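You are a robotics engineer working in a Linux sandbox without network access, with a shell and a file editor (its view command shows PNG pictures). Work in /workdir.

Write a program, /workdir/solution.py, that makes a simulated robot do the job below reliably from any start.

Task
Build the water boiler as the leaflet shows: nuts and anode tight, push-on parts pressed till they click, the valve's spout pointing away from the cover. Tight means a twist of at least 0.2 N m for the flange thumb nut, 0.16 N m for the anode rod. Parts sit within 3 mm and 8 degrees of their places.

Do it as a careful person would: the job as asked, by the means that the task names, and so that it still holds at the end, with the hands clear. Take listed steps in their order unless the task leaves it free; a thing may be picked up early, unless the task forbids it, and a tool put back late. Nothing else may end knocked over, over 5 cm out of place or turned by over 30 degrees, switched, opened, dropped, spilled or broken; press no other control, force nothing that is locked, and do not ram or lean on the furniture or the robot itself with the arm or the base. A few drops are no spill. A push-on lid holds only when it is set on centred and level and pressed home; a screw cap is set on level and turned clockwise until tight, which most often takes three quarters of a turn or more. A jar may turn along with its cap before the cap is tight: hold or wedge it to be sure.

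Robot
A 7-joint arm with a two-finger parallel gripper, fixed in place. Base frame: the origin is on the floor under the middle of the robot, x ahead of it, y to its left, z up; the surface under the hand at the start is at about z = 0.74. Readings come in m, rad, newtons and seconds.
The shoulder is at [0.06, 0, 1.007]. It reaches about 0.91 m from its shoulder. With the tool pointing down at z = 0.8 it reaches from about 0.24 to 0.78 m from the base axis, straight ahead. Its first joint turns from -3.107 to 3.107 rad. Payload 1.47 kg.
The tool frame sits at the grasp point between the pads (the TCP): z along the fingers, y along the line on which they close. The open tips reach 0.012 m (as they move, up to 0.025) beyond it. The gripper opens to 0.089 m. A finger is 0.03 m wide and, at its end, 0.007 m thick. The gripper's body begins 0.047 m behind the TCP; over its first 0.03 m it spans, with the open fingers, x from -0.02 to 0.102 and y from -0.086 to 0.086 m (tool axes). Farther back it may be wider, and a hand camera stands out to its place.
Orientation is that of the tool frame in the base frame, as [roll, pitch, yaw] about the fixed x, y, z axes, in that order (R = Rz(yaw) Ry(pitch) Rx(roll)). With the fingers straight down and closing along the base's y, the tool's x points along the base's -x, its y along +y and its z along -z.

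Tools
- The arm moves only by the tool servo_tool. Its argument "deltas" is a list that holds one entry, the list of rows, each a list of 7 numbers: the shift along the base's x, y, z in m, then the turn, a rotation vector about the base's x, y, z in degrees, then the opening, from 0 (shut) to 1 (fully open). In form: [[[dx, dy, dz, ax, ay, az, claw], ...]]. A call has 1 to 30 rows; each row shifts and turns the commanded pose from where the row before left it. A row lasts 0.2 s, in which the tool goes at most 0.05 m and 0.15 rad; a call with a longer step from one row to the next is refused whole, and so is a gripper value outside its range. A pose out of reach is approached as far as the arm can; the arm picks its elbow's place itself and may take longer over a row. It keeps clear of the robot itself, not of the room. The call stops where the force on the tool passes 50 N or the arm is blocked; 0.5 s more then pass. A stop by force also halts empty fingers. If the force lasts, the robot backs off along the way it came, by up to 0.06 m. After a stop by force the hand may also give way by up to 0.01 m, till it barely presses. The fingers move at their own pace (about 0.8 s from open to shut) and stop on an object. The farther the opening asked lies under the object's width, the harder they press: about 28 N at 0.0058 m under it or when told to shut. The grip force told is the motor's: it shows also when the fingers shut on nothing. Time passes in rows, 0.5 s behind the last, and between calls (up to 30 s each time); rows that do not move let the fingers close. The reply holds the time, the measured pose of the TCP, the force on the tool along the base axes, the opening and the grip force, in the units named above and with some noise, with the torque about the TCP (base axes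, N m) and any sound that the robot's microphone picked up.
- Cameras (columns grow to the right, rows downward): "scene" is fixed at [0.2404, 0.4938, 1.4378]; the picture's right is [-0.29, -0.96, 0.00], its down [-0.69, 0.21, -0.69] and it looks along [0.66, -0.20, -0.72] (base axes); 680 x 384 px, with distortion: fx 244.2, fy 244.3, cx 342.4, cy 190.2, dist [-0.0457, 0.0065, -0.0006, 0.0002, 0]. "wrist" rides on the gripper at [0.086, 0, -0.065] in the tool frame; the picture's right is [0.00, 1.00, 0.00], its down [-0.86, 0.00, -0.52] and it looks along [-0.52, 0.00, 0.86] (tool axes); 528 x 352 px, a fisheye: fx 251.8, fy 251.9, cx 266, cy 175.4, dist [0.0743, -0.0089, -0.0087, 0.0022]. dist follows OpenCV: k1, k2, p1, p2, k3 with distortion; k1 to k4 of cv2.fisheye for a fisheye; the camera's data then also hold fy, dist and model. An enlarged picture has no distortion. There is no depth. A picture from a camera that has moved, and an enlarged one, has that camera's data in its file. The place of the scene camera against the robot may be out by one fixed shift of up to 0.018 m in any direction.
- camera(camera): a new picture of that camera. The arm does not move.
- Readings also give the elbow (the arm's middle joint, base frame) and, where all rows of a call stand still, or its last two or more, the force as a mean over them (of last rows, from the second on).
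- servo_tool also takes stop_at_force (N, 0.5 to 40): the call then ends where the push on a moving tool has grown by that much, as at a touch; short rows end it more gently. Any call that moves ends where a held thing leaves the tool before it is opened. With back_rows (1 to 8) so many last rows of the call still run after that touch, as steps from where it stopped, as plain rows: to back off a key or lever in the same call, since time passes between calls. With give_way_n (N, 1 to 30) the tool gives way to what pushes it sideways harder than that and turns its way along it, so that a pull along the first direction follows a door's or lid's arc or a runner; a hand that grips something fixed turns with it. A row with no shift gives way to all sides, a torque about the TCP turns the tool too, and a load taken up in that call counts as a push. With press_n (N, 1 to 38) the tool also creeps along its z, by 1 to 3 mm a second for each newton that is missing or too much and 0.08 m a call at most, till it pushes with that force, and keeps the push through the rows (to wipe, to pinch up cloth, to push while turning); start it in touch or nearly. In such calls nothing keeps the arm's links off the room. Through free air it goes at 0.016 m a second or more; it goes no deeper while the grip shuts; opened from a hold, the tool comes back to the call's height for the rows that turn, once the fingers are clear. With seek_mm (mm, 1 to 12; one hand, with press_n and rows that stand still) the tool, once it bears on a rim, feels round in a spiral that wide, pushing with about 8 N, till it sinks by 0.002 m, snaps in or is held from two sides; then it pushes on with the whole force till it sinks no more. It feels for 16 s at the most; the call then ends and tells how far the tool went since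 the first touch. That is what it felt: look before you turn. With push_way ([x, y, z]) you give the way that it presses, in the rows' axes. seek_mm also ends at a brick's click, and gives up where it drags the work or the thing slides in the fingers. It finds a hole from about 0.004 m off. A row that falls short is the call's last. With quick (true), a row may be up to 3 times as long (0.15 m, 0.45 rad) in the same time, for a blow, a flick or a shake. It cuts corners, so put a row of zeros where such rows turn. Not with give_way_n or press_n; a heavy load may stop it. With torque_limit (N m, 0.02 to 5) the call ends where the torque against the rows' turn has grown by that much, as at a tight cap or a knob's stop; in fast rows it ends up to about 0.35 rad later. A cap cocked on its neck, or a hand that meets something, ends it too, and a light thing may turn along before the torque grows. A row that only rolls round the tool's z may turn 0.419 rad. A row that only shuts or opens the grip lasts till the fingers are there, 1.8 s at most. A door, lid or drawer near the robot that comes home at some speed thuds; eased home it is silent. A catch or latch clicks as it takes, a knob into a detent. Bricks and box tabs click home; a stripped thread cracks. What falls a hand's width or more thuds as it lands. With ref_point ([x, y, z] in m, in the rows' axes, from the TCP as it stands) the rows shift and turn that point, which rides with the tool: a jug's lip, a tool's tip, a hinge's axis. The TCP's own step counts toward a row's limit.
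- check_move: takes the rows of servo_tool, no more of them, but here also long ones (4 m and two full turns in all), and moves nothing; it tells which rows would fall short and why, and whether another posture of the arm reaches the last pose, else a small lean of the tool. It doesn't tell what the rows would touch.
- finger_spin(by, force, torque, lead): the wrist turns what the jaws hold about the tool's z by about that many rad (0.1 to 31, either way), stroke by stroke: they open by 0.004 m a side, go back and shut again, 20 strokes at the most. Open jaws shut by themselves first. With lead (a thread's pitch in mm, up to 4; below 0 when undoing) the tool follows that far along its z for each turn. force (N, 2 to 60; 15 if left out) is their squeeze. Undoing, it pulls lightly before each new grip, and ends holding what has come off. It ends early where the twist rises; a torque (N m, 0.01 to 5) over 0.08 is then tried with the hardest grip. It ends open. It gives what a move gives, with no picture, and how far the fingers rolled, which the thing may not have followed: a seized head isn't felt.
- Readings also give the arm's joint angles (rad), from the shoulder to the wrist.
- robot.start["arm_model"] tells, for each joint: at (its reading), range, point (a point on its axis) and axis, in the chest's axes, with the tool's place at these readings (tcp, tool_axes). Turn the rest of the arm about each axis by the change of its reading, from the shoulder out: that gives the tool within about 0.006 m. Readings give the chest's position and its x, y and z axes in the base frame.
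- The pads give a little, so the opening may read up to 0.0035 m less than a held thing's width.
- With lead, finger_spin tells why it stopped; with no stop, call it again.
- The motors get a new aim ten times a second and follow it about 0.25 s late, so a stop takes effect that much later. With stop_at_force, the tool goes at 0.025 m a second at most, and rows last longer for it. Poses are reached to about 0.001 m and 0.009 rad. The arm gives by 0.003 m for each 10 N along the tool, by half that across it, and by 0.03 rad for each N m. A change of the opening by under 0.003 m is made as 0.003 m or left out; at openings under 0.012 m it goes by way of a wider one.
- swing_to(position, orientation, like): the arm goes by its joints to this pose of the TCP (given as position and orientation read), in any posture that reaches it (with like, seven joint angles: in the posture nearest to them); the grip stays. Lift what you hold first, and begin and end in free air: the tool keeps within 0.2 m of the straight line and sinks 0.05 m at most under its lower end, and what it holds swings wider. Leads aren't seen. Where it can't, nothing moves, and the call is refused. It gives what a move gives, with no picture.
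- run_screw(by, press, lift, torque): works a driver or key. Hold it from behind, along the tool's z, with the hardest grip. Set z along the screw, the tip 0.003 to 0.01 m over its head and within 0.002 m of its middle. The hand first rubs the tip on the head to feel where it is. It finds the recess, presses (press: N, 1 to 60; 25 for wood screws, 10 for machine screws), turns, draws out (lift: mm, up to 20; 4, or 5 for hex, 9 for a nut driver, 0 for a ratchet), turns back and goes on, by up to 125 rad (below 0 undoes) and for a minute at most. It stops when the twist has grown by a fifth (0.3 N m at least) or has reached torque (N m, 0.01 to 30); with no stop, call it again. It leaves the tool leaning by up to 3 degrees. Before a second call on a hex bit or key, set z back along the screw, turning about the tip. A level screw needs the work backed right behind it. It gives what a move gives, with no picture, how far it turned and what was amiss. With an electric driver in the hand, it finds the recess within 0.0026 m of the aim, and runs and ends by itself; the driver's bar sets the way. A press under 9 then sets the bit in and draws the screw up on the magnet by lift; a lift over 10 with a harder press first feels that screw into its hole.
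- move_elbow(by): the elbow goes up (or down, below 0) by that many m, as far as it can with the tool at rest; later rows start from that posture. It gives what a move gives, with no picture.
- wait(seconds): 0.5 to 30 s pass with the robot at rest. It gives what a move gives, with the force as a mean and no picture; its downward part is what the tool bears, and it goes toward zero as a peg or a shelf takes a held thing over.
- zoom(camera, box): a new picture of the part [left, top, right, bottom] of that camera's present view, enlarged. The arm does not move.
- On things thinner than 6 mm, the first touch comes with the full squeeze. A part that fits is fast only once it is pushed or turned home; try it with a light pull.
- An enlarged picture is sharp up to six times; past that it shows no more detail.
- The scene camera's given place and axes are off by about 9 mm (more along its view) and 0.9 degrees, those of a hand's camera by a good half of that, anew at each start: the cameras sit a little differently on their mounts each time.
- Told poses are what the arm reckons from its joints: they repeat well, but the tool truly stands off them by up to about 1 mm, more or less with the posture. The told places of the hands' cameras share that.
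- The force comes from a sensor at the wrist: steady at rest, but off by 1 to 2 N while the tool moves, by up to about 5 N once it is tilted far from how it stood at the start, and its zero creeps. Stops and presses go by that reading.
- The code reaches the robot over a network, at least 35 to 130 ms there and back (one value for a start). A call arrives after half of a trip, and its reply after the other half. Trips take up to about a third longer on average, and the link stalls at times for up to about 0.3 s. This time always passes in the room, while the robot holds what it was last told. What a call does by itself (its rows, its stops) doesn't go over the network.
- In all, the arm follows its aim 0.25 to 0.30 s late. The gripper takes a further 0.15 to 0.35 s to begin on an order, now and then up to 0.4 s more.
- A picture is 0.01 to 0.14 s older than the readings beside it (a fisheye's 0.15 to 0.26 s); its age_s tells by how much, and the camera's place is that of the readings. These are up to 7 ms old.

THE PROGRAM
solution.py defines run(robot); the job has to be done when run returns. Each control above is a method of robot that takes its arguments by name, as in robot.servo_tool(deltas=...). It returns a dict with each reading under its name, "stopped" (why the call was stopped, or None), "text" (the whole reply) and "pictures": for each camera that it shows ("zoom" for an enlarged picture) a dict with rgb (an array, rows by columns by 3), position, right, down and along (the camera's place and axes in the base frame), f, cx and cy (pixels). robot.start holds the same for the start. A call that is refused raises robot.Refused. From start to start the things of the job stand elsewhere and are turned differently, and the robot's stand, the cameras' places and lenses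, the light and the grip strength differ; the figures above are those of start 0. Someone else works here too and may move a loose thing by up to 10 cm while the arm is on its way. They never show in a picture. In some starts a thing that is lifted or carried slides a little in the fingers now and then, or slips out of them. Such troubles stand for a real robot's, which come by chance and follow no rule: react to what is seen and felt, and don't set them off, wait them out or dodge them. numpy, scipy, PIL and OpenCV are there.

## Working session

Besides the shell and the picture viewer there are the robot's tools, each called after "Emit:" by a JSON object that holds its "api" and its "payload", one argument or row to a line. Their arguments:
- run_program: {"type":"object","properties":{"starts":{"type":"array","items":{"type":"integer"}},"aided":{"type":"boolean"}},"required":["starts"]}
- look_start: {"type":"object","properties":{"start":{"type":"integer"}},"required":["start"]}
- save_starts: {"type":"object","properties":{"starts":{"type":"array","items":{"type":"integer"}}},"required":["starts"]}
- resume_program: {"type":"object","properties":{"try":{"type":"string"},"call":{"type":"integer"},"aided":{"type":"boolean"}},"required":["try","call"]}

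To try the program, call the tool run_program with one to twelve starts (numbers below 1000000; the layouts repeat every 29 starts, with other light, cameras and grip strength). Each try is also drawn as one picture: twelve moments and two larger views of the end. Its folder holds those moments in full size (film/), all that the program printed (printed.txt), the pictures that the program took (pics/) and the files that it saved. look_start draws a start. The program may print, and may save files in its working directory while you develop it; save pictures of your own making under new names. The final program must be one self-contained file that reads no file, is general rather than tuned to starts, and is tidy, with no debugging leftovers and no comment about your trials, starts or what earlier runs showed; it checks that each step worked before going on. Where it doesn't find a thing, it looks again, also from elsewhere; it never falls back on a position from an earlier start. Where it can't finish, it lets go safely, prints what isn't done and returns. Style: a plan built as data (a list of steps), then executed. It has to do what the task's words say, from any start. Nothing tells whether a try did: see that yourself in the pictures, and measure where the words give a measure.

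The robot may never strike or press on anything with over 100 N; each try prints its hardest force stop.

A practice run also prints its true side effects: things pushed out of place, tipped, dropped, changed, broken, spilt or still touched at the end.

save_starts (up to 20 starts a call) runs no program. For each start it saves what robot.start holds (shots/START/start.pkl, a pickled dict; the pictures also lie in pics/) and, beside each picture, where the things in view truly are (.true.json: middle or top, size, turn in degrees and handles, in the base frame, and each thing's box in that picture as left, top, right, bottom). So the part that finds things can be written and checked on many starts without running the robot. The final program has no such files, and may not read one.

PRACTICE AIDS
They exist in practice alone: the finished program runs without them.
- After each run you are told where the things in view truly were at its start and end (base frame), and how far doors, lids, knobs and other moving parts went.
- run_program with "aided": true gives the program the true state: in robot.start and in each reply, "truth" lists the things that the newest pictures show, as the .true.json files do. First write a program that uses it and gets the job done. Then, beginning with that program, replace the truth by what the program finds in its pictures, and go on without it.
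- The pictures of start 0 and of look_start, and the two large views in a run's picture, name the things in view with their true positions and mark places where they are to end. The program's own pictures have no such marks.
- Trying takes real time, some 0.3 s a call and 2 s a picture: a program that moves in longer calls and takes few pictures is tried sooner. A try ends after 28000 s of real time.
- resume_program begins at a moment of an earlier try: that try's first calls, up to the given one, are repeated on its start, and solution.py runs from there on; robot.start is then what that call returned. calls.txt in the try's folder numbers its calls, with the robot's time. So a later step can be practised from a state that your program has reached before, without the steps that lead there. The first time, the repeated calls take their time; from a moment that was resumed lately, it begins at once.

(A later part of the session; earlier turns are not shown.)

```bash
cd /workdir && cat src/65_scene.py src/70_plan.py
```

```text
# ---------------------------------------------------------------- what is where

STOCK = {"tank": 1, "leaflet": 1, "cover": 1, "element": 1, "rack": 1, "stand": 1, "thermostat": 1, "blue collar": 1,
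         "red collar": 1, "anode cap": 1, "anode": 1, "valve": 1, "gasket": 1, "knob": 1, "pipe cap": 1, "lamp": 1,
         "bush": 4, "nut": 4}
PARTS = set(STOCK) - {"tank", "leaflet", "rack", "stand"}
PEGS = {"anode", "thermostat", "lamp"}
SURE, FAIR = 0.7, 0.48


def is_toppled(kind, pose):
    return kind not in PEGS | {"valve"} and tilt(pose) > 20 * DEG


@dataclass(eq=False)
class Thing:
    """Something on the table. While its trust is zero it is lost, and its pose is where it was last seen."""
    kind: str
    shape: Shape
    pose: np.ndarray = None
    trust: float = 0.0
    disturbed: bool = False                      # whether it may have turned over unseen
    misses: list = field(default_factory=list)   # tool poses at which taking it has failed

    @property
    def middle(self):
        return apply(self.pose, self.shape.middle)

    @property
    def skin(self):
        return apply(self.pose, self.shape.skin)

    @property
    def is_doubtful(self):
        return self.kind in PARTS and (self.disturbed or self.trust < SURE or is_toppled(self.kind, self.pose))


@functools.lru_cache(maxsize=100)
def top_of(shape, pose_numbers):
    """The cells under a posed shape, and its heights there."""
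    pose = np.reshape(pose_numbers, (4, 4))
    cells = cell_of(apply(pose, shape.skin))
    window = tuple(slice(low, high + 1) for low, high in zip(cells.min(0), cells.max(0)))
    cells = np.moveaxis(np.mgrid[window], 0, -1)
    return window, shape.from_above(pose, place_of(cells.reshape(-1, 2)))[0].reshape(cells.shape[:2])


class Relief:
    """The heights of all that the hand has to keep clear of, cell by cell."""

    def __init__(self, ground, solids):
        self.heights, self.widened = ground.copy(), {}
        for shape, pose in solids:
            window, heights = top_of(shape, tuple(pose.flat))
            self.heights[window] = np.maximum(self.heights[window], np.rint(heights / MM))

    def room(self, points, margin):
        """How high each point is over all that lies within margin mm of it sideways."""
        if margin not in self.widened:
            size = 2 * round(margin * MM / CELL) + 1
            self.widened[margin] = cv2.dilate(self.heights, cv2.getStructuringElement(cv2.MORPH_ELLIPSE, (size, size)))
        cells = cell_of(points)
        return points[..., 2] - self.widened[margin][cells[..., 0], cells[..., 1]] * MM

    def crowding(self, tool, opening):
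        """A cost that is 0 where the hand has ample room and grows to infinity where it would touch."""
        hand, cost = hand_at(opening), 0.0
        for points, gap, margins in ((hand.fingers, 1.8 * MM, (8, 6, 4, 2)), (hand.rest, 5 * MM, (16, 10, 6, 4))):
            points = apply(tool, points)
            cost += next((c for c, m in zip((0, 0.3, 0.8, 2), margins) if self.room(points, m).min() > gap), np.inf)
        return cost

    def hides(self, point, eye):
        way = eye - point
        return self.room(point + np.outer(np.arange(0.02, norm(way), 0.005), unit(way)), 2).min() < 0


class Scene:
    """The table and the things on it."""

    def __init__(self, shoulder):
        self.shoulder = shoulder
        self.things = [Thing(kind, SHAPES[kind]) for kind, count in STOCK.items() for _ in range(count)]
        self.tank, self.mirages = self.things[0], []   # mirages: points at which a closer look found nothing
        self.inland, self.area, self.ground = None, np.ones(GRID, bool), np.full(GRID, TABLE_Z / MM + 280, np.int16)

    def set_table(self, corners):
        """Takes all that lies well beyond the table's far sides as wall, and the robot's column as a post."""
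        table = cells_inside(corners)
        self.inland, self.area = distance_to_zero(table), distance_to_zero(1 - table) < 0.03
        sides = np.roll(corners, -1, axis=0) - corners
        front = np.abs(((self.shoulder[:2] - corners) * unit(sides)[:, ::-1] * [1, -1]).sum(1)).argmin()
        opened = np.roll(corners, -front, axis=0)
        opened[:2] += unit(opened[1] - opened[2])
        beyond = distance_to_zero(1 - cells_inside(opened))
        self.ground = np.select([beyond > 0.2, beyond > 0], [1500, TABLE_Z / MM + 30], TABLE_Z / MM).astype(np.int16)
        cv2.circle(self.ground, tuple(map(int, cell_of(self.shoulder)[::-1])), round(0.085 / CELL), 1150, -1)

    def of_kind(self, kind):
        return [thing for thing in self.things if thing.kind == kind]

    def solids(self, *but, lost=False):
        return [(t.shape, t.pose) for t in self.things if t.pose is not None and t not in but and (t.trust or lost)]

    def relief(self, *but):
        return Relief(self.ground, self.solids(*but, lost=True))

    def is_taken(self, thing, pose):
        """Whether a known thing fills much of the space that this thing would need."""
        core = apply(pose, thing.shape.middle + 0.8 * (thing.shape.skin[::3] - thing.shape.middle))
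        return any((other.shape.distance(other.pose, core) < -MM).mean() > 0.25
                   for other in self.things if other.trust and {thing.kind, other.kind} != {"element", "stand"})

    def is_worth_a_look(self, point):
        return norm((point - self.shoulder)[:2]) < 1.0 and all(norm(point - mirage) > 0.025 for mirage in self.mirages)

    def offers(self, view, thing, count):
        """Poses at which the pictures show a lost thing, each with its trust, the likeliest first."""
        guesses = [guess for rest in RESTS[thing.kind] for guess in view.guesses(thing, rest, self.area, count)
                   if thing.kind not in PARTS or self.is_worth_a_look(apply(guess[1], thing.shape.middle))]
        slack, best = 3 + min(thing.shape.reach / MM / 20, 7), max([0] + [score for score, _ in guesses])
        fits = [measure(view.pictures, thing, pose, self.solids(), slack) for score, pose in guesses if score > 0.45 * best]
        return sorted(fits, key=lambda fit: 0.2 * is_toppled(thing.kind, fit[0]) - fit[1])

    def search(self, pictures, kinds=STOCK):
        """Looks for lost things in pictures taken from above; the surest finds are booked first."""
        view, offers = TopView(pictures), {}
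        for shape, pose in self.solids():
            view.explain(shape, pose)
        for choosy, kind in itertools.product((True, False), STOCK):
            lost = [thing for thing in self.of_kind(kind) if kind in kinds and not thing.trust]
            key = kind, len(self.solids())
            if lost and key not in offers:
                offers[key] = self.offers(view, lost[0], len(lost) + 2)
            for pose, trust in offers.get(key, []):
                doubtful = SHAPES[kind].reach < 0.08 and (trust < SURE or is_toppled(kind, pose))
                if lost and trust > FAIR and not (choosy and doubtful) and not self.is_taken(lost[0], pose):
                    lost.sort(key=lambda t: 1 if t.pose is None else norm(t.pose[:3, 3] - pose[:3, 3]))
                    thing = lost.pop(0)
                    thing.pose, thing.trust, thing.disturbed = pose, trust, thing.pose is not None
                    view.explain(thing.shape, pose)

    def refresh(self, pictures):
        """Checks the things in pictures from above, and looks for those that have gone."""
        gone = {}
        for thing in (thing for thing in self.things if thing.trust):
            showing = [p for p in pictures if p.sees(thing.skin[::7], self.solids(thing)).mean() > 0.75]
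            if showing:
                pose, trust = measure(showing, thing, thing.pose, self.solids(thing), 3)
                if trust < max(0.4, 0.7 * thing.trust):
                    gone[thing] = thing.trust
                elif thing.shape.reach < 0.1 or norm(pose[:3, 3] - thing.pose[:3, 3]) > 5 * MM:
                    thing.pose = pose
        for thing in gone:
            thing.trust = 0.0
        self.search(pictures, set(STOCK) - PARTS)
        for thing, trust in gone.items():
            if thing.kind not in PARTS and not thing.trust:   # it has not moved, but something lies on it
                thing.trust = trust
        self.search(pictures, PARTS)

    def surprises(self, pictures, thing):
        return [Surprise(picture, self.solids(thing), self.inland > 0) for picture in pictures]

    def suspect(self, pictures, thing):
        """Books a lost part, with little trust, at the likeliest spot where its colours are not accounted for."""
        spots = [spot for surprise in self.surprises(pictures, thing) for spot in surprise.spots(thing.shape)
                 if self.is_worth_a_look(spot[1])]
        if spots:
            thing.pose, thing.trust = shift(*max(spots, key=lambda spot: spot[0])[1] - thing.shape.middle), 0.1

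    def free_spots(self, thing):
        """Places on the table that are easy to reach and have room all round, the best first."""
        rise = self.relief(thing).heights * MM - TABLE_Z
        room = np.minimum.reduce([distance_to_zero(rise < 0.003), distance_to_zero(rise < 0.05) - 0.035, self.inland - 0.03])
        cells = np.argwhere(room[::10, ::10] > 0.7 * thing.shape.reach + 0.005) * 10
        places = place_of(cells)
        cost = (np.maximum(thing.shape.reach + 0.05 - room[tuple(cells.T)], 0) * 10 + norm(places - thing.middle[:2])
                + np.maximum(np.abs(norm(places - self.shoulder[:2]) - 0.5) - 0.08, 0) * 6)
        spots = []
        for place in places[np.argsort(cost)[:700]]:
            if all(norm(place - spot) > 0.1 for spot in spots):
                spots.append(place)
        return spots[:8]


# ---------------------------------------------------------------- the plan

@dataclass(frozen=True)
class Step:
    """A part and its place on the tank. Heights are those of the part's foot over the tank's, in mm."""
    part: str
    place: tuple
    entry: float      # where the part first meets what takes it
    captive: float    # from where on it cannot fall off any more
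    loose: float      # how far it slides without being fastened
    home: float       # where it ends
    fastening: str = "lay"
    torque: float = 0.0   # N m
    pitch: float = 0.0    # mm
    turns: int = 24       # how many turns about its axis are as good as each other

    def pose(self, height, yaw=0.0):
        return at(*self.place, height) @ turn(z=yaw)

    @property
    def has_spout(self):
        return self.turns == 1

    def has_entered(self, height):
        return height < self.loose + min(5, (self.entry - self.loose) / 2)


PLAN = [
    Step("gasket", FLANGE, 106, 103, 100, 100),
    Step("element", FLANGE, 113, 66, 43, 43, turns=4),
    *[Step("bush", stud, 144, 137, 116, 116) for stud in STUDS],
    *[Step("nut", stud, 144, 139, 135, 128, "screw", torque=0.3, pitch=1.25) for stud in STUDS],
    Step("anode", ANODE_BOSS, 107, 75, 44, 33.5, "screw", torque=0.25, pitch=1.75),
    Step("thermostat", FLANGE, 137.5, 90, 54.5, 53.5, "click"),
    Step("anode cap", ANODE_BOSS, 122.5, 112, 101, 100, "click"),
    Step("cover", FLANGE, 191, 108, 101, 100, "click", turns=4),
    Step("lamp", LAMP_HOLDER, 110, 105, 101, 100.5, "click"),
    Step("knob", FLANGE, 191, 185, 181, 180, "click"),
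    Step("blue collar", COLD_PIPE, 134, 127, 100, 100),
    Step("red collar", HOT_PIPE, 134, 127, 100, 100),
    Step("pipe cap", HOT_PIPE, 134, 126, 116.5, 115.5, "click"),
    Step("valve", COLD_PIPE, 134, 124, 119, 114, "click", turns=1),
]
HOVER = 22   # mm over the entry, where a part and its place are measured

# The solids that a part is held by, if not its first one.
HANDLES = {"element": [1, 2], "anode": [1], "thermostat": [1], "cover": [1], "lamp": [0, 1], "valve": [0, 1]}
# Height and opening at which the finger tips press on parts that have something standing in their middle.
PRESS_SPOTS = {"thermostat": (0.105, 0.015), "cover": (0.078, 0.02)}
EITHER_WAY_UP = {"gasket", "bush", "blue collar", "red collar"}


def head_of(kind):
    """The topmost solid that a part is held by."""
    return SHAPES[kind].solids[HANDLES.get(kind, [0])[-1]]


# ---------------------------------------------------------------- choosing a grasp

APPROACH, RELEASE_GAP = 0.06, 0.009
PAD_SPOTS = np.array(list(itertools.product((0, 4, -4, 8, -8, 11, -11, 14, -14), (*np.arange(-10.5, 8), 9, 11, 14)))) * MM


@dataclass
class Grasp:
    cost: float
    grip: np.ndarray     # the part's pose in the tool frame
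    target: np.ndarray   # where the part is let go
    width: float
    opening: float


def pinches(kind, pose):
    """The ways to pinch a part: the line of closing, the width, and points that the pads may bear on, 1 mm apart."""
    shape, axis = SHAPES[kind], pose[:3, 2]
    across = unit(np.cross(UP, axis)) if abs(axis[2]) < 0.99 else pose[:3, 0]
    ring = np.array([np.cos(a) * across + np.sin(a) * np.cross(axis, across) for a in np.arange(36) * 10 * DEG])
    for solid in (shape.solids[k] for k in HANDLES.get(kind, [0])):
        line = apply(pose, np.outer(np.arange(solid.low + MM / 2, solid.high, MM), UP))
        yield from ((way, 2 * solid.radius, line) for way in ring if abs(way[2]) < 0.51)
        for low, high in {(solid.low, solid.high), (0.0, 2 * shape.middle[2])}:
            if abs(axis[2]) < 0.3 and high - low < 0.07:
                radius = 0.9 * (solid.radius if low else min(s.radius for s in shape.solids[:2]))
                for skew in (0, 10, -10, 20, -20) if kind == "lamp" and not low else (0,):
                    way = apply(turn(z=skew * DEG), axis)
                    width = np.ptp(apply(pose, shape.skin) @ way) if skew else high - low
                    yield from ((side * way, width, apply(pose, (low + high) / 2 * UP) + radius * ring) for side in (-1, 1))


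class GraspPlanner:
    """Finds a grasp with which the hand can both take a thing and let it go at one of the targets."""

    def __init__(self, arm, relief, thing, targets, slant=(-50, 60), headroom=APPROACH):
        """slant holds the least and most lean of the tool at a target, in degrees; below zero the camera is on
        the low side. headroom is the height from which the tool has to come straight down there."""
        self.arm, self.relief, self.thing, self.targets = arm, relief, thing, targets
        self.slant, self.headroom = np.array(slant) * DEG, max(headroom, APPROACH)
        self.strains = {}

    def strain(self, tool, headroom):
        """A cost for the arm's posture at a pose that it comes to from straight above."""
        key = (headroom, *np.rint(tool[:3, 3] / 0.01), *np.rint(tool[:3, 1:3].ravel() * 20))
        if key not in self.strains:
            solve, self.strains[key] = self.arm.kinematics.solve, np.inf
            low = solve(tool)
            if low is not None and self.relief.room(self.arm.kinematics.forearm(low), 16).min(initial=1) > 0.01:
                high = solve(shift(z=headroom) @ tool)
                if high is not None and np.abs(high - low).max() < 1.2:
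                    self.strains[key] = (1.5 * (solve(shift(z=max(TABLE_Z + 0.19 - tool[2, 3], 0)) @ tool) is None)
                                         + 0.05 * low[6] ** 2 + Kinematics.TWIST @ low ** 2
                                         + 2 * max(0.9 - low[3], low[3] - 2.7, abs(low[6]) - 2.6, -0.5 - low[5], 0))
        return self.strains[key]

    def cost_at(self, part, grip, opening, headroom=APPROACH):
        tool = part @ inverse(grip)
        cost = self.relief.crowding(tool, opening)
        if np.isfinite(cost):
            eye = apply(tool, self.arm.mount[:3, 3]) + 0.05 * UP
            cost += self.strain(tool, headroom) + self.relief.hides(apply(tool, 0.02 * UP), eye)
        return cost

    def best_target(self, grip, width):
        """The lowest cost of letting go with a grip, and the target that has it."""
        costs = [self.cost_at(target, grip, width + RELEASE_GAP, self.headroom) + 0.002 * k for k, target in enumerate(self.targets)]
        return min(costs), self.targets[np.argmin(costs)]

    def attitudes(self):
        """The tool's turns that are worth trying, each with a first cost."""
        for closing, width, bearing in pinches(self.thing.kind, self.thing.pose):
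            down = unit(closing * closing[2] - UP)
            for lean in np.r_[-60:61:10, -15:16:10] * DEG:
                tool = pose_of(bearing.mean(0), np.column_stack([np.cross(closing, down), closing, down])) @ turn(y=lean)
                there = self.targets[0] @ inverse(self.thing.pose) @ tool
                slant = np.arctan2(there[2, 0], -there[2, 2])
                if self.slant[0] - DEG < slant < self.slant[1] + DEG and abs(there[2, 1]) < 0.55:
                    endwise = abs(closing @ self.thing.pose[:3, 2])
                    missed = sum(norm(turn_between(miss, tool)) < 30 * DEG for miss in self.thing.misses)
                    cost = lean ** 2 + 2.5 * abs(slant) + 6 * closing[2] ** 2 + endwise * (31 - 30 * endwise) + 2 * missed
                    if self.thing.kind == "valve" and tilt(self.thing.pose) < 20 * DEG:
                        cost += 2 * abs(closing @ self.thing.pose[:3, 0])   # the fingers keep well clear of the spout
                    yield cost, tool, width, bearing

    def grips(self, attitude, width, bearing):
        """Grips in one attitude, by where on the pads the part is held, each with a cost; the firmest first."""
        thing, tips = self.thing, np.vstack([hand_at(width).tips, hand_at(width + 0.008).tips])
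        origins = np.c_[-PAD_SPOTS[:, 0], np.zeros(len(PAD_SPOTS)), PAD_SPOTS[:, 1] - tip_depth(width)]
        on_pad = apply(inverse(attitude), bearing) - origins[:, None]
        inset = np.minimum(15 * MM - np.abs(on_pad[..., 0]), tip_depth(width) - on_pad[..., 2])
        firmness = np.clip(inset / (4 * MM), 0, 1).sum(1)
        tips = apply(attitude, tips + origins[:, None])
        shut, wide = thing.shape.distance(thing.pose, tips).reshape(len(tips), 2, -1).min(2).T
        good = (firmness > 1.5) & (shut > -0.6 * MM) & (wide > 1.8 * MM)
        for move in (np.eye(4), self.targets[0] @ inverse(thing.pose)):
            good &= self.relief.room(apply(move, tips), 2).min(1) > 1.8 * MM
        costs = 8 / np.clip(firmness, 0.1, 14) + (PAD_SPOTS[:, 0] / 0.014) ** 2 + 0.1 * np.abs(PAD_SPOTS[:, 1]) / 0.014
        good = [k for k in np.argsort(costs) if good[k]]
        columns = [[k for k in good if PAD_SPOTS[k, 0] == x] for x in set(PAD_SPOTS[good, 0])]
        for k in sorted((k for column in columns for k in column[:7:3]), key=costs.__getitem__):
            yield costs[k], inverse(attitude @ shift(*origins[k])) @ thing.pose

    def spares_part(self, grip, width, opening):
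        """Whether the hand meets the part with nothing but its pads, also on its way down to it and up from it."""
        shape, shut, wide = self.thing.shape, hand_at(width), hand_at(opening)
        lifts = np.array([lift * (grip @ inverse(pose))[:3, 2] for pose in (self.thing.pose, self.targets[0])
                          for lift in np.arange(0, 0.02 + shape.reach, 0.012)])[:, None]
        return (shape.distance(grip, shut.fingers).min() > -0.6 * MM and shape.distance(grip, shut.rest).min() > 4 * MM
                and shape.distance(grip, wide.fingers[::3] + lifts).min() > 1.8 * MM
                and shape.distance(grip, wide.rest[::2] + lifts).min() > 4 * MM)

    def best(self):
        best, found = None, 0
        for first_cost, attitude, width, bearing in sorted(self.attitudes(), key=lambda option: option[0]):
            if best and (first_cost + 0.6 > best.cost or found > 40):
                break
            for grip_cost, grip in self.grips(attitude, width, bearing):
                taking, opening = min((self.cost_at(self.thing.pose, grip, width + gap) + extra, width + gap)
                                      for gap, extra in ((0.016, 0), (0.008, 0.6)))
                cost = first_cost + grip_cost + taking
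                if cost >= (best.cost if best else np.inf) or not self.spares_part(grip, width, opening):
                    continue
                leaving, target = self.best_target(grip, width)
                if np.isfinite(leaving):
                    found += 1
                    if not best or cost + leaving < best.cost:
                        best = Grasp(cost + leaving, grip, target, width, opening)
                    break
        return best
```

```bash
cd /workdir && cat src/75_pilot.py
```

```text
# ---------------------------------------------------------------- moving about and looking

TILE_BOX, TILE_LEAN = [146, 0, 386, 240], 18.5 * DEG
SURVEY = [(0.38, (-50, -14, 22, 58, 94)), (0.6, (100, 75, 50, 25, 0, -25, -50)), (0.76, (-40, -14, 12, 38, 64, 90))]
CALIBRATION_VIEWS = [(-140, 0, 0.24), (-50, 0, 0.22), (0, 25, 0.27), (50, 0, 0.22), (140, 0, 0.24)]
STUDY_VIEWS = [(-135, 42), (-45, 42), (0, 0), (45, 42), (135, 42)]


class Pilot:
    """Takes the hand and what it holds from place to place, clear of the scene, and looks round."""

    def __init__(self, robot):
        self.arm = Arm(robot)
        self.scene = Scene(self.arm.kinematics.shoulder)
        self.held = self.grip = self.span = None   # the part in the fingers, its pose in the tool frame, its width

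    def on_table(self, radius, angle):
        return np.r_[self.scene.shoulder[:2], TABLE_Z] + radius * level(angle)

    def polar(self, point):
        way = point[:2] - self.scene.shoulder[:2]
        return norm(way), heading(way)

    def route(self, goal, joints, bulge, relief):
        """Poses on the way to the goal and their cost. A held part is kept low, and well over the table."""
        arm, hand = self.arm, hand_at(max(self.arm.width, self.arm.opening))
        cargo = apply(self.grip, self.held.shape.skin) if self.held else hand.tips
        body, stride = np.vstack([hand.fingers[::5], hand.rest, cargo]), 0.02 if self.held else 0.035
        rough = np.array([apply(arm.kinematics.forward(q)[0], body[::40]) for q in np.linspace(arm.joints, joints, 9)])
        shares = np.linspace(0, 1, 2 + int(norm(np.diff(rough, axis=0)).sum(0).max() / stride))
        poses, heights = [], []
        for share in shares:
            between = arm.joints + share * (joints - arm.joints)
            pose = arm.kinematics.forward(between)[0] if share else arm.aim
            aside = bulge * np.sin(np.pi * share) * level(self.polar(pose[:3, 3])[1])
            poses.append(shift(*aside) @ pose)
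            points = np.vstack([apply(pose, body), arm.kinematics.forearm(between)]) + aside
            lift = max((0.014 if self.held else 0.025) - relief.room(points, 20).min(), TABLE_Z + 0.045 - points[:, 2].min())
            heights.append(pose[2, 3] + (lift if self.held and 0 < share < 1 else max(lift, 0)))
        apart = np.abs(np.subtract.outer(*[np.arange(len(shares))] * 2))
        heights = (np.array(heights) - np.maximum(apart - 1, 0) * 1.2 * stride).max(1)
        poses = [shift(z=height - pose[2, 3]) @ pose for pose, height in zip(poses, heights)]
        wrists = np.array([apply(pose, WRIST) - self.scene.shoulder for pose in poses])
        excess = np.maximum(norm(wrists[:, :2]) - 0.076 - np.sqrt(np.maximum(0.646 ** 2 - wrists[:, 2] ** 2, 0)), 0)
        poses = [shift(*-over * level(heading(wrist))) @ pose for pose, wrist, over in zip(poses, wrists, excess)]
        places = np.array(poses)[:, :2, 3]
        risk = (np.maximum(0.15 - self.scene.inland[tuple(cell_of(places).T)], 0)
                + np.maximum(norm(places - self.scene.shoulder[:2]) - 0.6, 0)).mean() if self.held else 0
        return poses, heights.mean() + 0.4 * abs(bulge) + 5 * excess[1:].max() + risk

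    def travel(self, goal):
        """Goes straight up as far as needed, over what is in the way, and straight down to the goal."""
        arm, joints, relief = self.arm, self.arm.kinematics.solve(goal, 0), self.scene.relief(self.held)
        if joints is None:
            raise Trouble("a pose is out of reach")
        poses, cost = min((self.route(goal, joints, bulge, relief) for bulge in (0, -0.1, 0.1, -0.2)), key=lambda route: route[1])
        if cost > 1.45:
            raise Trouble("no free way was found")
        for leg in ([poses[0]], poses[1:], [goal]):
            if len(leg) > 1 or norm(leg[0] - arm.aim).max() > MM:
                self.glide(*leg, step=0.03 if self.held else 0.045, rest=0)

    def glide(self, *poses, **options):
        """A move through free air, which has to end at its goal with the held part still there."""
        arm = self.arm
        for _ in range(3):
            done = arm.move(*poses, **options)
            self.check_hold()
            if done:
                return
            if arm.stopped and "left the tool" not in arm.stopped:
                break
            poses = poses[np.argmin([norm(pose - arm.pose).sum() for pose in poses]):]
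        raise Trouble(f"the arm did not get where it was going ({arm.stopped})")

    def rise(self, height):
        self.glide(shift(z=height) @ self.arm.aim, step=0.015)

    def check_hold(self):
        arm, thing = self.arm, self.held
        if thing and arm.reply["finger_force"] < (0.8 if thing.kind == "gasket" else 6):
            thing.pose = standing_at(*apply(arm.pose @ self.grip, thing.shape.middle)[:2]) @ resting(thing.shape, RESTS[thing.kind][0])
            thing.trust, self.held = 0.0, None
            raise Trouble(f"the {thing.kind} is not in the fingers")

    def view_from_above(self, point, height=0.36, farthest=0.76, aside=(0, 0, 0)):
        """A picture of the table round a point, or None if the camera cannot get there."""
        arm, relief, (radius, angle) = self.arm, self.scene.relief(), self.polar(point)
        arm.opening = FULL_OPENING
        for outward, yaw in itertools.product((0, 0.07, -0.07, -0.15), (0, 60, -60, 120, -120)):
            eye = self.on_table(np.clip(radius, 0.3, farthest) + outward, angle) + height * UP + aside
            attitude = turn(*swing_onto(-UP, self.on_table(radius, angle) - eye)) @ hand_down(angle + yaw * DEG, TILE_LEAN)
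            tool = shift(*eye) @ attitude @ shift(*-arm.mount[:3, 3])
            joints = arm.kinematics.solve(tool)
            if joints is not None and joints[1] > -0.8 and relief.room(apply(tool, hand_at(FULL_OPENING).rest), 20).min() > 0.02:
                self.travel(tool)
                if np.abs(joints - arm.joints).max() > 0.2:
                    arm.swing(tool, joints)
                arm.rows([STILL])
                return arm.enlarge(TILE_BOX)
        return None

    def sweep(self, turned=0.0, **options):
        """Pictures of all of the table that is in reach."""
        points = [self.on_table(radius, angle * DEG + turned) for radius, angles in SURVEY for angle in angles]
        points = [p for p in points if self.scene.area[tuple(cell_of(ball(p, 0.1)).T)].any()]
        return [picture for picture in (self.view_from_above(p, 0.42, **options) for p in points) if picture]

    def calibrate(self, pictures):
        """Finds the tank roughly, looks at it from all sides and learns from that where the camera sits."""
        arm, scene, view = self.arm, self.scene, TopView(pictures)
        scene.set_table(table_outline(view))
        for thing in (scene.tank, *scene.of_kind("leaflet")):
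            guesses = view.guesses(thing, UPRIGHT, scene.area, 3)
            fits = [fit_shape([max(pictures, key=lambda p: p.sees(apply(pose, thing.shape.skin[::9])).sum())],
                              thing.shape, pose, (14, 14, 8, 0, 0, 4)) + (score,) for score, pose in guesses]
            if fits:
                thing.pose = max(fits, key=lambda fit: fit[1] * fit[2])[0]
                thing.pose[2, 3] = TABLE_Z
                view.explain(thing.shape, thing.pose)
        if scene.tank.pose is None:
            raise Trouble("the tank was not seen")
        centre, relief, views = apply(scene.tank.pose, 0.11 * UP), scene.relief(), []
        for yaw, lean, far in CALIBRATION_VIEWS:
            tool = shift(*centre) @ hand_down(self.polar(centre)[1] + yaw * DEG, lean * DEG) @ shift(*-apply(arm.mount, [0, -0.2 * far, far]))
            if arm.kinematics.solve(tool) is not None and relief.room(apply(tool, hand_at(FULL_OPENING).rest), 30).min() > 0.02:
                self.travel(tool)
                arm.rows([STILL])
                views.append(arm.enlarge([116, 0, 416, 300]))
        mount, pose, trust = fit_mount(views, scene.tank.shape, scene.tank.pose, arm.told_mount) if len(views) > 2 else (None, None, 0)
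        if trust < 0.55:
            raise Trouble("the tank could not be measured")
        arm.mount, scene.tank.pose, scene.tank.trust = mount, pose, trust

    def survey(self, turned=0.0):
        """Finds the table and all that stands on it."""
        pictures = self.sweep(turned, farthest=0.6)
        self.arm.tint = self.arm.tint + table_tint(pictures)
        for picture in pictures:
            picture.tint = np.float32(self.arm.tint)
        self.calibrate(pictures)
        for picture in pictures:
            picture.remount(self.arm.mount)
        self.scene.set_table(table_outline(TopView(pictures)))
        self.scene.search(pictures)
        (element,), (stand,) = self.scene.of_kind("element"), self.scene.of_kind("stand")
        if element.trust and not stand.trust:
            stand.pose, stand.trust = standing_at(*element.pose[:2, 3], yaw=heading(element.pose[:3, 0])), FAIR

    def view_closely(self, thing, yaw, slope):
        """A picture of a thing from about this side and this far from straight above (both in degrees), or None."""
        arm, relief, sights = self.arm, self.scene.relief(), self.scene.relief(thing)
        arm.opening = FULL_OPENING
        for share, turned, far in itertools.product((1, 0.55), (0, 25, -25) if slope else (0, 60, -60, 120, -120), (1, 1.3, 1.7)):
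            side = self.polar(thing.middle)[1] + (yaw + turned) * DEG
            eye = thing.middle + far * (0.15 + 2 * thing.shape.reach) * unit(UP + np.tan(share * slope * DEG) * level(side))
            tool = shift(*eye) @ hand_down(side, 0 if slope else TILE_LEAN) @ shift(*-arm.mount[:3, 3])
            joints, hand = arm.kinematics.solve(tool), hand_at(FULL_OPENING)
            if (joints is not None and relief.room(apply(tool, np.vstack([hand.tips, hand.rest])), 20).min() > 0.025
                    and not sights.hides(thing.middle + 0.5 * thing.shape.reach * UP, eye)):
                self.travel(tool)
                arm.rows([STILL])
                return arm.look(ball(thing.middle, thing.shape.reach + 0.05))
        return None

    def study(self, thing, *seeds):
        """Looks from all sides at where a thing seems to be and works out how it lies; returns whether it is there."""
        scene = self.scene
        pictures = [picture for picture in (self.view_closely(thing, *view) for view in STUDY_VIEWS) if picture]
        thing.trust = 0.0
        if pictures:
            others, relief = scene.solids(thing), Relief(scene.ground, scene.solids(thing))
            pose, trust = find_pose(scene.surprises(pictures, thing), thing.shape, [thing.pose, *seeds], others, relief)
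            if thing.kind in EITHER_WAY_UP and pose[:3, 2] @ (UP - level(self.polar(thing.middle)[1]) / 2) < 0:
                pose = end_over_end(thing.shape, pose)
            if trust > FAIR:
                thing.pose, thing.trust, thing.disturbed = pose, trust, False
        return thing.trust > 0

    def glimpses(self, thing):
        """Lists of pictures that may show a thing: of where it was last seen, of round about, and of all the table."""
        if thing.pose is not None:
            last = thing.middle
            ways = [level(self.polar(last)[1] + angle * DEG) for angle in (45, 135, 225, 315)]
            views = [(last, 0)] + [(last + 0.06 * way, 0.08 * way) for way in ways] + [(last + 0.22 * way, 0) for way in ways]
            yield from ([picture] for picture in (self.view_from_above(point, aside=aside) for point, aside in views) if picture)
        yield self.sweep(12 * DEG)

    def locate(self, thing, patience=None):
        """Finds out, in so many glimpses at most, where a thing is now and how it lies; returns whether it was found."""
        scene, last = self.scene, thing.pose
        scene.mirages = []
        for pictures in itertools.islice(self.glimpses(thing), patience):
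            scene.refresh(pictures)
            for _ in range(2 + len(pictures) // 4):
                if not thing.trust and thing.kind in PARTS:
                    scene.suspect(pictures, thing)
                if not thing.trust:
                    break
                if not thing.is_doubtful or self.study(thing):
                    return True
                scene.mirages.append(thing.middle)
                scene.search(pictures)
        thing.pose, thing.trust = last, 0.0
        return False
```

```bash
cd /workdir && cat src/80_build.py
```

```text
# ---------------------------------------------------------------- taking and setting down

SQUEEZE, GASKET_SQUEEZE = 0.008, 0.015
SQUEEZED_GASKET = Shape(tube("black", 21.65, 28.9, 0, 12, np.diag([1, 0.775, 1, 1]), (0.6, 1.9)))
EASY = 7   # the cost above which a part is rather moved first than taken as it lies
DROPS = (0, 0.004, 0.008, 0.012, 0.018)   # a small part that is turned over has to be let go above the table


def lying_poses(thing):
    """The ways to lay a thing on its side that are nearest to how it lies now."""
    slopes = [slope for slope, _ in RESTS[thing.kind] if 45 < slope < 100]
    slope, roll = min(slopes, key=lambda s: abs(s * DEG - tilt(thing.pose))), heading(thing.pose[2, :2] * [-1, 1]) / DEG
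    rolls = (roll, 90 * round(roll / 90)) if abs(thing.pose[2, 2]) < 0.95 else (90, -90, 180, 0)
    poses = [resting(thing.shape, (slope, roll)) for roll in rolls]
    return [pose for pose in poses if pose[2, 3] < min(p[2, 3] for p in poses) + 3 * MM]


class Handler(Pilot):
    """Takes things, watches how they sit in the fingers, and moves them about on the table."""

    def take(self, thing, grasp):
        arm, scene = self.arm, self.scene
        thing.misses.append(thing.pose @ inverse(grasp.grip))
        thing.disturbed, arm.opening = True, grasp.opening
        self.travel(shift(z=APPROACH) @ thing.pose @ inverse(grasp.grip))
        arm.weigh()
        picture = arm.look(ball(thing.middle, 1.1 * thing.shape.reach + 0.008))
        if picture.sees(thing.skin[::7], scene.solids(thing)).mean() > 0.4:
            seen, trust = measure([picture], thing, thing.pose, scene.solids(thing), 4)
            if trust < 0.35:
                thing.trust = 0.0
                raise Trouble(f"the {thing.kind} is no longer where it was")
            pads = apply(inverse(grasp.grip), 0.018 * UP)
            slide = (apply(seen, pads) - apply(thing.pose, pads)) * [1, 1, 0]
            thing.pose = shift(*slide) @ turn_about(apply(thing.pose, pads), turn_between(thing.pose, seen) * UP) @ thing.pose
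        tool = thing.pose @ inverse(grasp.grip)
        self.glide(shift(z=0.045) @ tool, rest=0)
        if not arm.move(tool, step=0.005, stop_at_force=7) and arm.pose[2, 3] - tool[2, 3] > 2 * MM:
            raise Trouble(f"the fingers met something on the way to the {thing.kind}")
        arm.fingers(grasp.width - (GASKET_SQUEEZE if thing.kind == "gasket" else SQUEEZE))
        arm.rows([STILL])
        if arm.reply["finger_force"] < 0.8 or (thing.kind != "gasket" and abs(arm.width + MM - grasp.width) > 3.5 * MM):
            arm.fingers(max(grasp.opening, arm.width + RELEASE_GAP))
            raise Trouble(f"the fingers did not close on the {thing.kind} as they should")
        self.held, self.grip, self.span = thing, inverse(arm.pose) @ thing.pose, grasp.width
        self.grip[1, 3] = grasp.grip[1, 3]
        if not arm.move(shift(z=0.01) @ arm.aim, step=0.005, rest=0, stop_at_force=10):
            self.check_hold()
            if "force" in (arm.stopped or ""):
                self.release()
                raise Trouble(f"the {thing.kind} is stuck")
        thing.misses.pop()

    def held_solid(self):
        """The held part's shape and its pose in the tool frame."""
        if self.held.kind == "gasket" and self.span > 0.03:
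            return SQUEEZED_GASKET, self.grip @ turn(z=heading(self.grip[1, :3]) - np.pi / 2)
        return self.held.shape, self.grip

    def look_at_held(self, *also):
        """Sees how the part sits in the fingers, as it may have slid or swung; the picture holds other points too."""
        arm, (shape, grip) = self.arm, self.held_solid()
        arm.weigh()
        self.check_hold()
        picture = arm.look(np.vstack([apply(arm.pose @ grip, ball(shape.middle, shape.reach + 0.008)), *also]))
        seen = fit_held(picture, shape, picture.tool @ grip, self.scene.solids(self.held), self.scene.inland > 0)
        self.grip = inverse(picture.tool) @ seen @ inverse(grip) @ self.grip
        return picture

    def release(self):
        arm, thing = self.arm, self.held
        arm.relax()
        thing.pose, self.held = arm.pose @ self.grip, None
        arm.fingers(self.span + RELEASE_GAP)

    def leave(self, thing):
        """Rises till the fingers are clear of a thing."""
        tips = apply(self.arm.pose, hand_at(self.arm.opening).tips)
        self.rise(max(0.04, thing.skin[:, 2].max() + 0.012 - tips[:, 2].min()))

    def lower(self, depth, force=5):
        """Goes down by up to depth, till something is touched."""
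        self.arm.move(shift(z=-depth) @ self.arm.aim, step=0.005, rest=0, free=False, stop_at_force=force)
        self.check_hold()

    def set_down(self, target):
        thing = self.held
        self.travel(shift(z=0.025) @ target @ inverse(self.grip))
        self.look_at_held()
        self.glide(shift(z=0.01) @ target @ inverse(self.grip), rest=0)
        self.lower(min(0.02, apply(self.arm.pose, hand_at(self.span).tips)[:, 2].min() - TABLE_Z - MM), 4)
        self.release()
        thing.pose = shift(z=TABLE_Z - apply(target, thing.shape.skin)[:, 2].min()) @ target
        self.leave(thing)

    def resting_places(self, thing):
        """Lists of poses on the table to which a thing might be moved, the most useful first."""
        spots, spins = self.scene.free_spots(thing), np.arange(0, 360, 30) * DEG
        if thing.kind not in PEGS and tilt(thing.pose) < 125 * DEG:
            for drop, spot in itertools.product(DROPS, spots[:4]):
                yield [standing_at(*spot, TABLE_Z + drop, yaw) for yaw in spins]
            if tilt(thing.pose) < 20 * DEG:
                return
        judge = GraspPlanner(self.arm, self.scene.relief(thing), thing, [])
        for drop, lying in itertools.product(DROPS, lying_poses(thing)):
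            from_head = inverse(shift(*apply(lying, head_of(thing.kind).high * UP) + 0.03 * UP) @ hand_down(np.pi, 50 * DEG)) @ lying
            poses = [[standing_at(*spot, TABLE_Z + drop, yaw) @ lying for yaw in spins] for spot in spots]
            costs = np.array([[judge.cost_at(pose, from_head, 0.05) + 0.1 * k for pose in row] for k, row in enumerate(poses)])
            for row in sorted(range(len(spots)), key=lambda row: costs[row].min()):
                yield [poses[row][k] for k in np.argsort(costs[row]) if costs[row, k] <= costs[row].min() + 0.7]

    def restage(self, thing):
        """Moves a thing to a free spot where it is easier to take; returns False if it cannot be taken."""
        relief = self.scene.relief(thing)
        if GraspPlanner(self.arm, relief, thing, [thing.pose], (-60, 60)).best():
            for targets in self.resting_places(thing):
                grasp = GraspPlanner(self.arm, relief, thing, targets).best()
                if grasp:
                    self.take(thing, grasp)
                    self.set_down(grasp.target)
                    return True
        return False

    def put_aside(self):
        """Sets the held part down on the table in any way that its grip allows."""
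        thing, relief = self.held, self.scene.relief(self.held)
        for targets in [*self.resting_places(thing), [thing.pose]]:
            raised = [shift(z=0.003) @ target for target in targets]
            cost, target = GraspPlanner(self.arm, relief, thing, raised).best_target(self.grip, self.span)
            if np.isfinite(cost):
                return self.set_down(shift(z=-0.003) @ target)
        raise Trouble(f"no place was found for the {thing.kind}")

    def recover(self):
        """Gets the hand clear and empty after a trouble."""
        for _ in range(3):
            try:
                self.arm.move(shift(z=0.04) @ self.arm.aim, step=0.01, stop_at_force=15)
                self.check_hold()
                return self.held and self.put_aside()
            except Trouble as trouble:
                print(f"While getting clear: {trouble}.")
        if self.held:
            self.arm.move(shift(z=-0.3) @ self.arm.aim, step=0.01, free=False, stop_at_force=5)
            self.release()
            self.arm.move(shift(z=0.06) @ self.arm.aim)


# ---------------------------------------------------------------- building

ATTEMPTS, SAME_TROUBLES = 10, 5
HARDEST_PRESS = 45


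class Builder(Handler):
    """Carries out the steps of the plan."""

    def planner(self, step, thing):
        targets = [self.scene.tank.pose @ step.pose(step.loose, 2 * np.pi * k / step.turns) for k in range(step.turns)]
        slant = (-50 if step.part in PEGS else -20, 20)
        return GraspPlanner(self.arm, self.scene.relief(thing), thing, targets, slant, (step.entry + HOVER - step.loose) * MM)

    def fetch(self, step, thing):
        """Takes the part in a way that it can be put in its place; returns its pose there."""
        scene, moved_away, restaged = self.scene, [thing], 0
        while True:
            if not self.locate(thing):
                self.uncover(thing)
            grasp = self.planner(step, thing).best()
            if (grasp.cost > EASY and not restaged if grasp else restaged < 4) and self.restage(thing):
                restaged += 1
            elif grasp:
                self.take(thing, grasp)
                return grasp.target
            else:
                gaps = {t: t.shape.distance(t.pose, thing.skin).min() - (t.skin[:, 2].max() - TABLE_Z) / 2
                        for t in scene.things if t.trust and t.kind in PARTS and t not in moved_away}
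                in_the_way = (t for t in sorted(gaps, key=gaps.get) if gaps[t] < 0.035)
                moved_away.append(next((t for t in in_the_way if self.locate(t) and self.restage(t)), None))
                if not moved_away[-1]:
                    raise Trouble(f"no way was found to take the {step.part}")

    def uncover(self, thing):
        """Looks for a missing part under the larger ones, beginning with those that seem to lie oddly."""
        larger = [t for t in self.scene.things if t.trust and t.kind in PARTS and t.shape.reach > thing.shape.reach]
        for other in sorted(larger, key=lambda t: t.trust + t.disturbed)[:3]:
            last, spot = thing.pose, other.middle
            if self.locate(other) and self.restage(other):
                thing.pose, thing.trust = standing_at(*spot[:2]), 0.0
                if self.locate(thing, 1):
                    return
                thing.pose = last
        raise Trouble(f"the {thing.kind} was not found")

    def clear_round_tank(self, step):
        """Moves the parts that the hand could no longer get at once this step is done."""
        scene, tank = self.scene, self.scene.tank
        coming = SHAPES[step.part], tank.pose @ step.pose(step.home)
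        for thing in scene.things:
            if thing.trust and thing.kind in PARTS - {step.part} and norm(thing.middle[:2] - coming[1][:2, 3]) < 0.2:
                relief = Relief(scene.ground, [coming, *scene.solids(thing, lost=True)])
                if not GraspPlanner(self.arm, relief, thing, [thing.pose], (-30, 30)).best() and self.locate(thing):
                    self.restage(thing)

    def look_at_tank(self, step, others):
        """The tank's pose as seen from where the hand is; the scene follows if it has been pushed a little."""
        tank, mouth = self.scene.tank, step.pose(step.entry)[:3, 3]
        picture = self.arm.look(ball(apply(tank.pose, mouth * [1, 1, 0] + 0.11 * UP), 0.11))
        fits = [fit_shape([picture], tank.shape, tank.pose, play, None, others, mouth)
                for play in ((2, 2, 1, 0.1, 0.1, 0.3), (9, 9, 1, 0.1, 0.1, 3))]
        pose, share = fits[fits[1][1] > fits[0][1] + 0.05]
        if share < 0.4:
            tank.trust = 0.0
            raise Trouble("the tank is no longer where it was")
        if norm(apply(pose, tank.shape.skin) - tank.skin).max() > 3.5 * MM:
            tank.pose = standing_at(*pose[:2, 3], tank.pose[2, 3], heading(pose[:3, 0]))
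        return pose

    def sight(self, step):
        """Measures the held part and what takes it in one picture; returns the tank's pose to go by."""
        tank = self.scene.tank
        picture = self.look_at_held(ball((tank.pose @ step.pose(step.entry - 10))[:3, 3], 0.04))
        shape, grip = self.held_solid()
        others = [(shape, picture.tool @ grip)]
        pose = self.look_at_tank(step, others)
        socket = [s for s in tank.shape.solids if norm(s.place[:2, 3] / MM - step.place) < 1]
        others.append((Shape(*[s for s in tank.shape.solids if s not in socket]), pose))
        return fit_shape([picture], Shape(*socket), pose, (0.8, 0.8, 0, 0, 0, 0), picture.camera, others)[0]

    def insert(self, step, target):
        """Lowers the held part into its place, feeling for the way where it catches."""
        arm, tank = self.arm, self.scene.tank.pose

        def tool(height):
            return tank @ step.pose(height, yaw) @ inverse(self.grip)

        def foot():
            return (inverse(tank) @ arm.pose @ self.grip)[2, 3] / MM

        yaw = self.turn_on_tank(step, target)
        for _ in range(4):
            self.travel(tool(step.entry + HOVER))
            grip, tank = self.grip, self.sight(step)
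            if norm(turn_between(grip, self.grip)) > 7 * DEG:
                cost, target = self.planner(step, self.held).best_target(self.grip, self.span)
                if not np.isfinite(cost):
                    raise Trouble(f"the {step.part} has swung in the fingers")
                yaw = self.turn_on_tank(step, target)
                continue
            self.glide(tool(step.entry + 12), tool(step.entry + 4), step=0.01)
            seeks = 0
            while seeks < 3:
                before = foot()
                self.lower((before - step.home + 4) * MM)
                if step.has_entered(foot()) or before - 1.5 < foot() < step.captive:
                    return step.has_entered(foot())
                if foot() > before - 1.5:
                    arm.rows([STILL] * 10, press_n=8, seek_mm=3, push_way=[0, 0, -1])
                    self.check_hold()
                    seeks += 1 if foot() < before - 2 else 2
                arm.relax()
            self.rise((step.entry + HOVER - foot()) * MM)
        raise Trouble(f"the {step.part} did not go into its place")

    def turn_on_tank(self, step, pose):
        """The allowed turn of a part about its axis that is nearest to its pose."""
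        pitch = 2 * np.pi / step.turns
        return pitch * round(heading((inverse(self.scene.tank.pose) @ pose)[:3, 0]) / pitch)

    def has_clicked(self):
        return "snap" in self.arm.heard or "click" in self.arm.heard

    def press(self):
        """Presses straight down, harder and harder, till the part clicks or slides in the fingers."""
        arm, start, aside = self.arm, self.arm.pose[2, 3], np.zeros(2)
        for _ in range(20):
            if self.has_clicked() or arm.push[2] > HARDEST_PRESS or start - arm.pose[2, 3] > (4 if self.held else 12) * MM:
                break
            yielding = (arm.push * GIVE)[:2]
            arm.nudge(np.r_[yielding, -np.clip((HARDEST_PRESS - arm.push[2]) / 5, 1.3, 2.5) * MM])
            aside = np.zeros(2) if arm.stopped else aside + yielding
        arm.nudge(np.r_[-aside, max(arm.push[2], 0) * GIVE[2]])
        arm.relax()

    def come_over(self, thing, height, opening):
        """Brings the tool over a part in its place; returns its pose with the tips that high over the part's foot."""
        arm, relief = self.arm, self.scene.relief(thing)
        tips, outward = apply(thing.pose, height * UP), self.polar(thing.middle)[1]
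        tools = [shift(*tips) @ hand_down(outward + yaw * DEG) @ shift(z=-tip_depth(opening)) for yaw in range(-150, 151, 15)]
        tools.sort(key=lambda tool: min(relief.crowding(tool, opening), 9) + 0.3 * norm(turn_between(arm.pose, tool)))
        tool = next((tool for tool in tools if arm.kinematics.solve(shift(z=0.04) @ tool) is not None), None)
        if tool is None:
            raise Trouble(f"the {thing.kind} is out of reach")
        arm.fingers(opening)
        self.travel(shift(z=0.04) @ tool)
        arm.weigh()
        return tool

    def looks_home(self, step, thing):
        """Looks from where the hand is whether a part sits as it should in the end."""
        tank, home = self.scene.tank, step.pose(step.home, self.turn_on_tank(step, thing.pose))
        self.arm.fingers(max(self.arm.opening, 0.05))
        seat = self.look_at_tank(step, [(thing.shape, thing.pose)])
        picture, others = self.arm.look(ball(thing.middle, thing.shape.reach + 0.025)), [(tank.shape, seat)]
        thing.pose, axes = seat @ home, turn(z=heading(thing.middle - picture.eye))
        pose, share = fit_shape([picture], thing.shape, thing.pose, (0.02, 1, 5, 2, 2, 4), axes, others)
        trust = trust_from(share, colour_match([picture], thing.shape, pose, others))
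        return trust > 0.3 and abs(pose[2, 3] - thing.pose[2, 3]) < 3 * MM and tilt(pose) < 6 * DEG

    def height_on_place(self, step, thing):
        """Studies a part that was last seen near its place; returns how high it sits there, or infinity if it does not."""
        tank = self.scene.tank

        def foot():
            return (inverse(tank.pose) @ thing.pose)[:3, 3] / MM

        if thing.pose is None or norm(foot()[:2] - step.place) > 20:
            return np.inf
        yaw = self.turn_on_tank(step, thing.pose)
        thing.pose, *seeds = (tank.pose @ step.pose(height, yaw) for height in (step.captive, step.entry, step.loose, step.home))
        is_on = self.study(thing, *seeds) and norm(foot()[:2] - step.place) < 6 and tilt(thing.pose) < 8 * DEG
        return foot()[2] if is_on else np.inf

    def spout_error(self, step, thing):
        """Looks from above by how much the valve on its pipe is turned from where it should point."""
        picture = self.view_closely(thing, 0, 0)
        if not picture:
            raise Trouble("the valve cannot be seen from above")
        pose = self.look_at_tank(step, [(thing.shape, thing.pose)]) @ step.pose(step.loose)
        pose = fit_shape([picture], Shape(*thing.shape.solids[:2]), pose, (1, 1, 3, 0, 0, 0))[0]
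        error = spout_turn(picture, pose)
        thing.pose = pose @ turn(z=error)
        return error

    def align(self, step, thing):
        """Turns the valve by its cap till the spout points away from the cover."""
        arm, cap = self.arm, head_of(thing.kind)
        for _ in range(3):
            error = self.spout_error(step, thing)
            if abs(error) < 2.5 * DEG:
                return
            arm.move(self.come_over(thing, cap.high - 0.01, 2 * cap.radius + 0.012), step=0.005, stop_at_force=7)
            arm.fingers(2 * cap.radius - SQUEEZE)
            arm.move(arm.aim @ turn(z=error), free=False, torque_limit=0.3)
            arm.fingers(2 * cap.radius + RELEASE_GAP)
            self.leave(thing)

    def screw(self, step, thing):
        arm, head = self.arm, head_of(thing.kind)
        tool = self.come_over(thing, head.high - 0.009, 2 * head.radius + 0.012)
        arm.move(tool, step=0.005, stop_at_force=7)
        for _ in range(6):
            arm.call("finger_spin", by=31, lead=step.pitch, torque=step.torque)
            arm.lose_aim()
            arm.opening = arm.width
            if arm.width < 2 * head.radius:
                raise Trouble(f"the {step.part} is not on its thread")
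            if "rose to the torque" in (arm.stopped or ""):
                return
        raise Trouble(f"the {step.part} did not get tight")

    def press_home(self, step, thing):
        height, opening = PRESS_SPOTS.get(thing.kind, (2 * thing.shape.middle[2], 0.0))
        self.come_over(thing, height, opening)
        self.lower(0.05)
        self.press()
        if not self.has_clicked():
            raise Trouble(f"the {step.part} did not click")

    def put_on(self, step, thing):
        """Takes a part to its place and lets it go there, pressing it home first where the grip is fit for that."""
        if step.part == "cover":
            self.clear_round_tank(step)
        target = self.fetch(step, thing)
        self.arm.heard = ""
        entered = self.insert(step, target)
        if entered and step.fastening == "click" and not step.has_spout and tilt(self.arm.pose) > 155 * DEG:
            self.press()
        self.release()
        self.leave(thing)
        if not entered and not step.has_entered(self.height_on_place(step, thing)):
            raise Trouble(f"the {step.part} is caught on its way")

    def attempt(self, step, thing, afresh):
        """One go at a step. A part that is on its place already is left there, unless it is to be put on afresh."""
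        scene = self.scene
        if not scene.tank.trust and not self.locate(scene.tank):
            raise Trouble("the tank was not found")
        if not step.has_entered(self.height_on_place(step, thing)) or afresh:
            self.put_on(step, thing)
        if step.has_spout:
            self.align(step, thing)
        if step.fastening == "screw":
            self.screw(step, thing)
            self.leave(thing)
        elif step.fastening == "click" and not self.has_clicked():
            self.press_home(step, thing)
            self.leave(thing)
        if not self.looks_home(step, thing) and self.height_on_place(step, thing) > step.home + 3.5:
            raise Trouble(f"the {step.part} does not sit as it should")
        if step.has_spout and abs(self.spout_error(step, thing)) > 6 * DEG:
            raise Trouble("the spout does not point away from the cover")
        scene.things.remove(thing)
        scene.tank.shape = scene.tank.shape.joined(thing.shape, step.pose(step.home, self.turn_on_tank(step, thing.pose)))

    def persist(self, name, action):
        """Repeats an action till it goes through, or till the troubles get too many; returns whether it went through."""
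        troubles = []
        while len(troubles) < ATTEMPTS and all(troubles.count(trouble) < SAME_TROUBLES for trouble in troubles):
            try:
                action(len(troubles))
                return True
            except Exception as trouble:
                print(f"{name}: {trouble}.")
                troubles.append(str(trouble))
                self.recover()
        return False

    def build(self, step):
        thing = max(self.scene.of_kind(step.part), key=lambda t: t.trust)
        return self.persist(step.part, lambda count: self.attempt(step, thing, afresh=count % 3 == 2))

    def withdraw(self):
        self.arm.move(shift(z=0.05) @ self.arm.aim, stop_at_force=15)


def run(robot):
    builder, steps = Builder(robot), list(PLAN)
    if builder.persist("survey", lambda count: builder.survey(count * 7 * DEG)):
        while steps and builder.build(steps[0]):
            print(f"The {steps.pop(0).part} is in place.")
    builder.withdraw()
    print("Not done: " + ", ".join(step.part for step in steps) if steps else "The boiler is built.")
```

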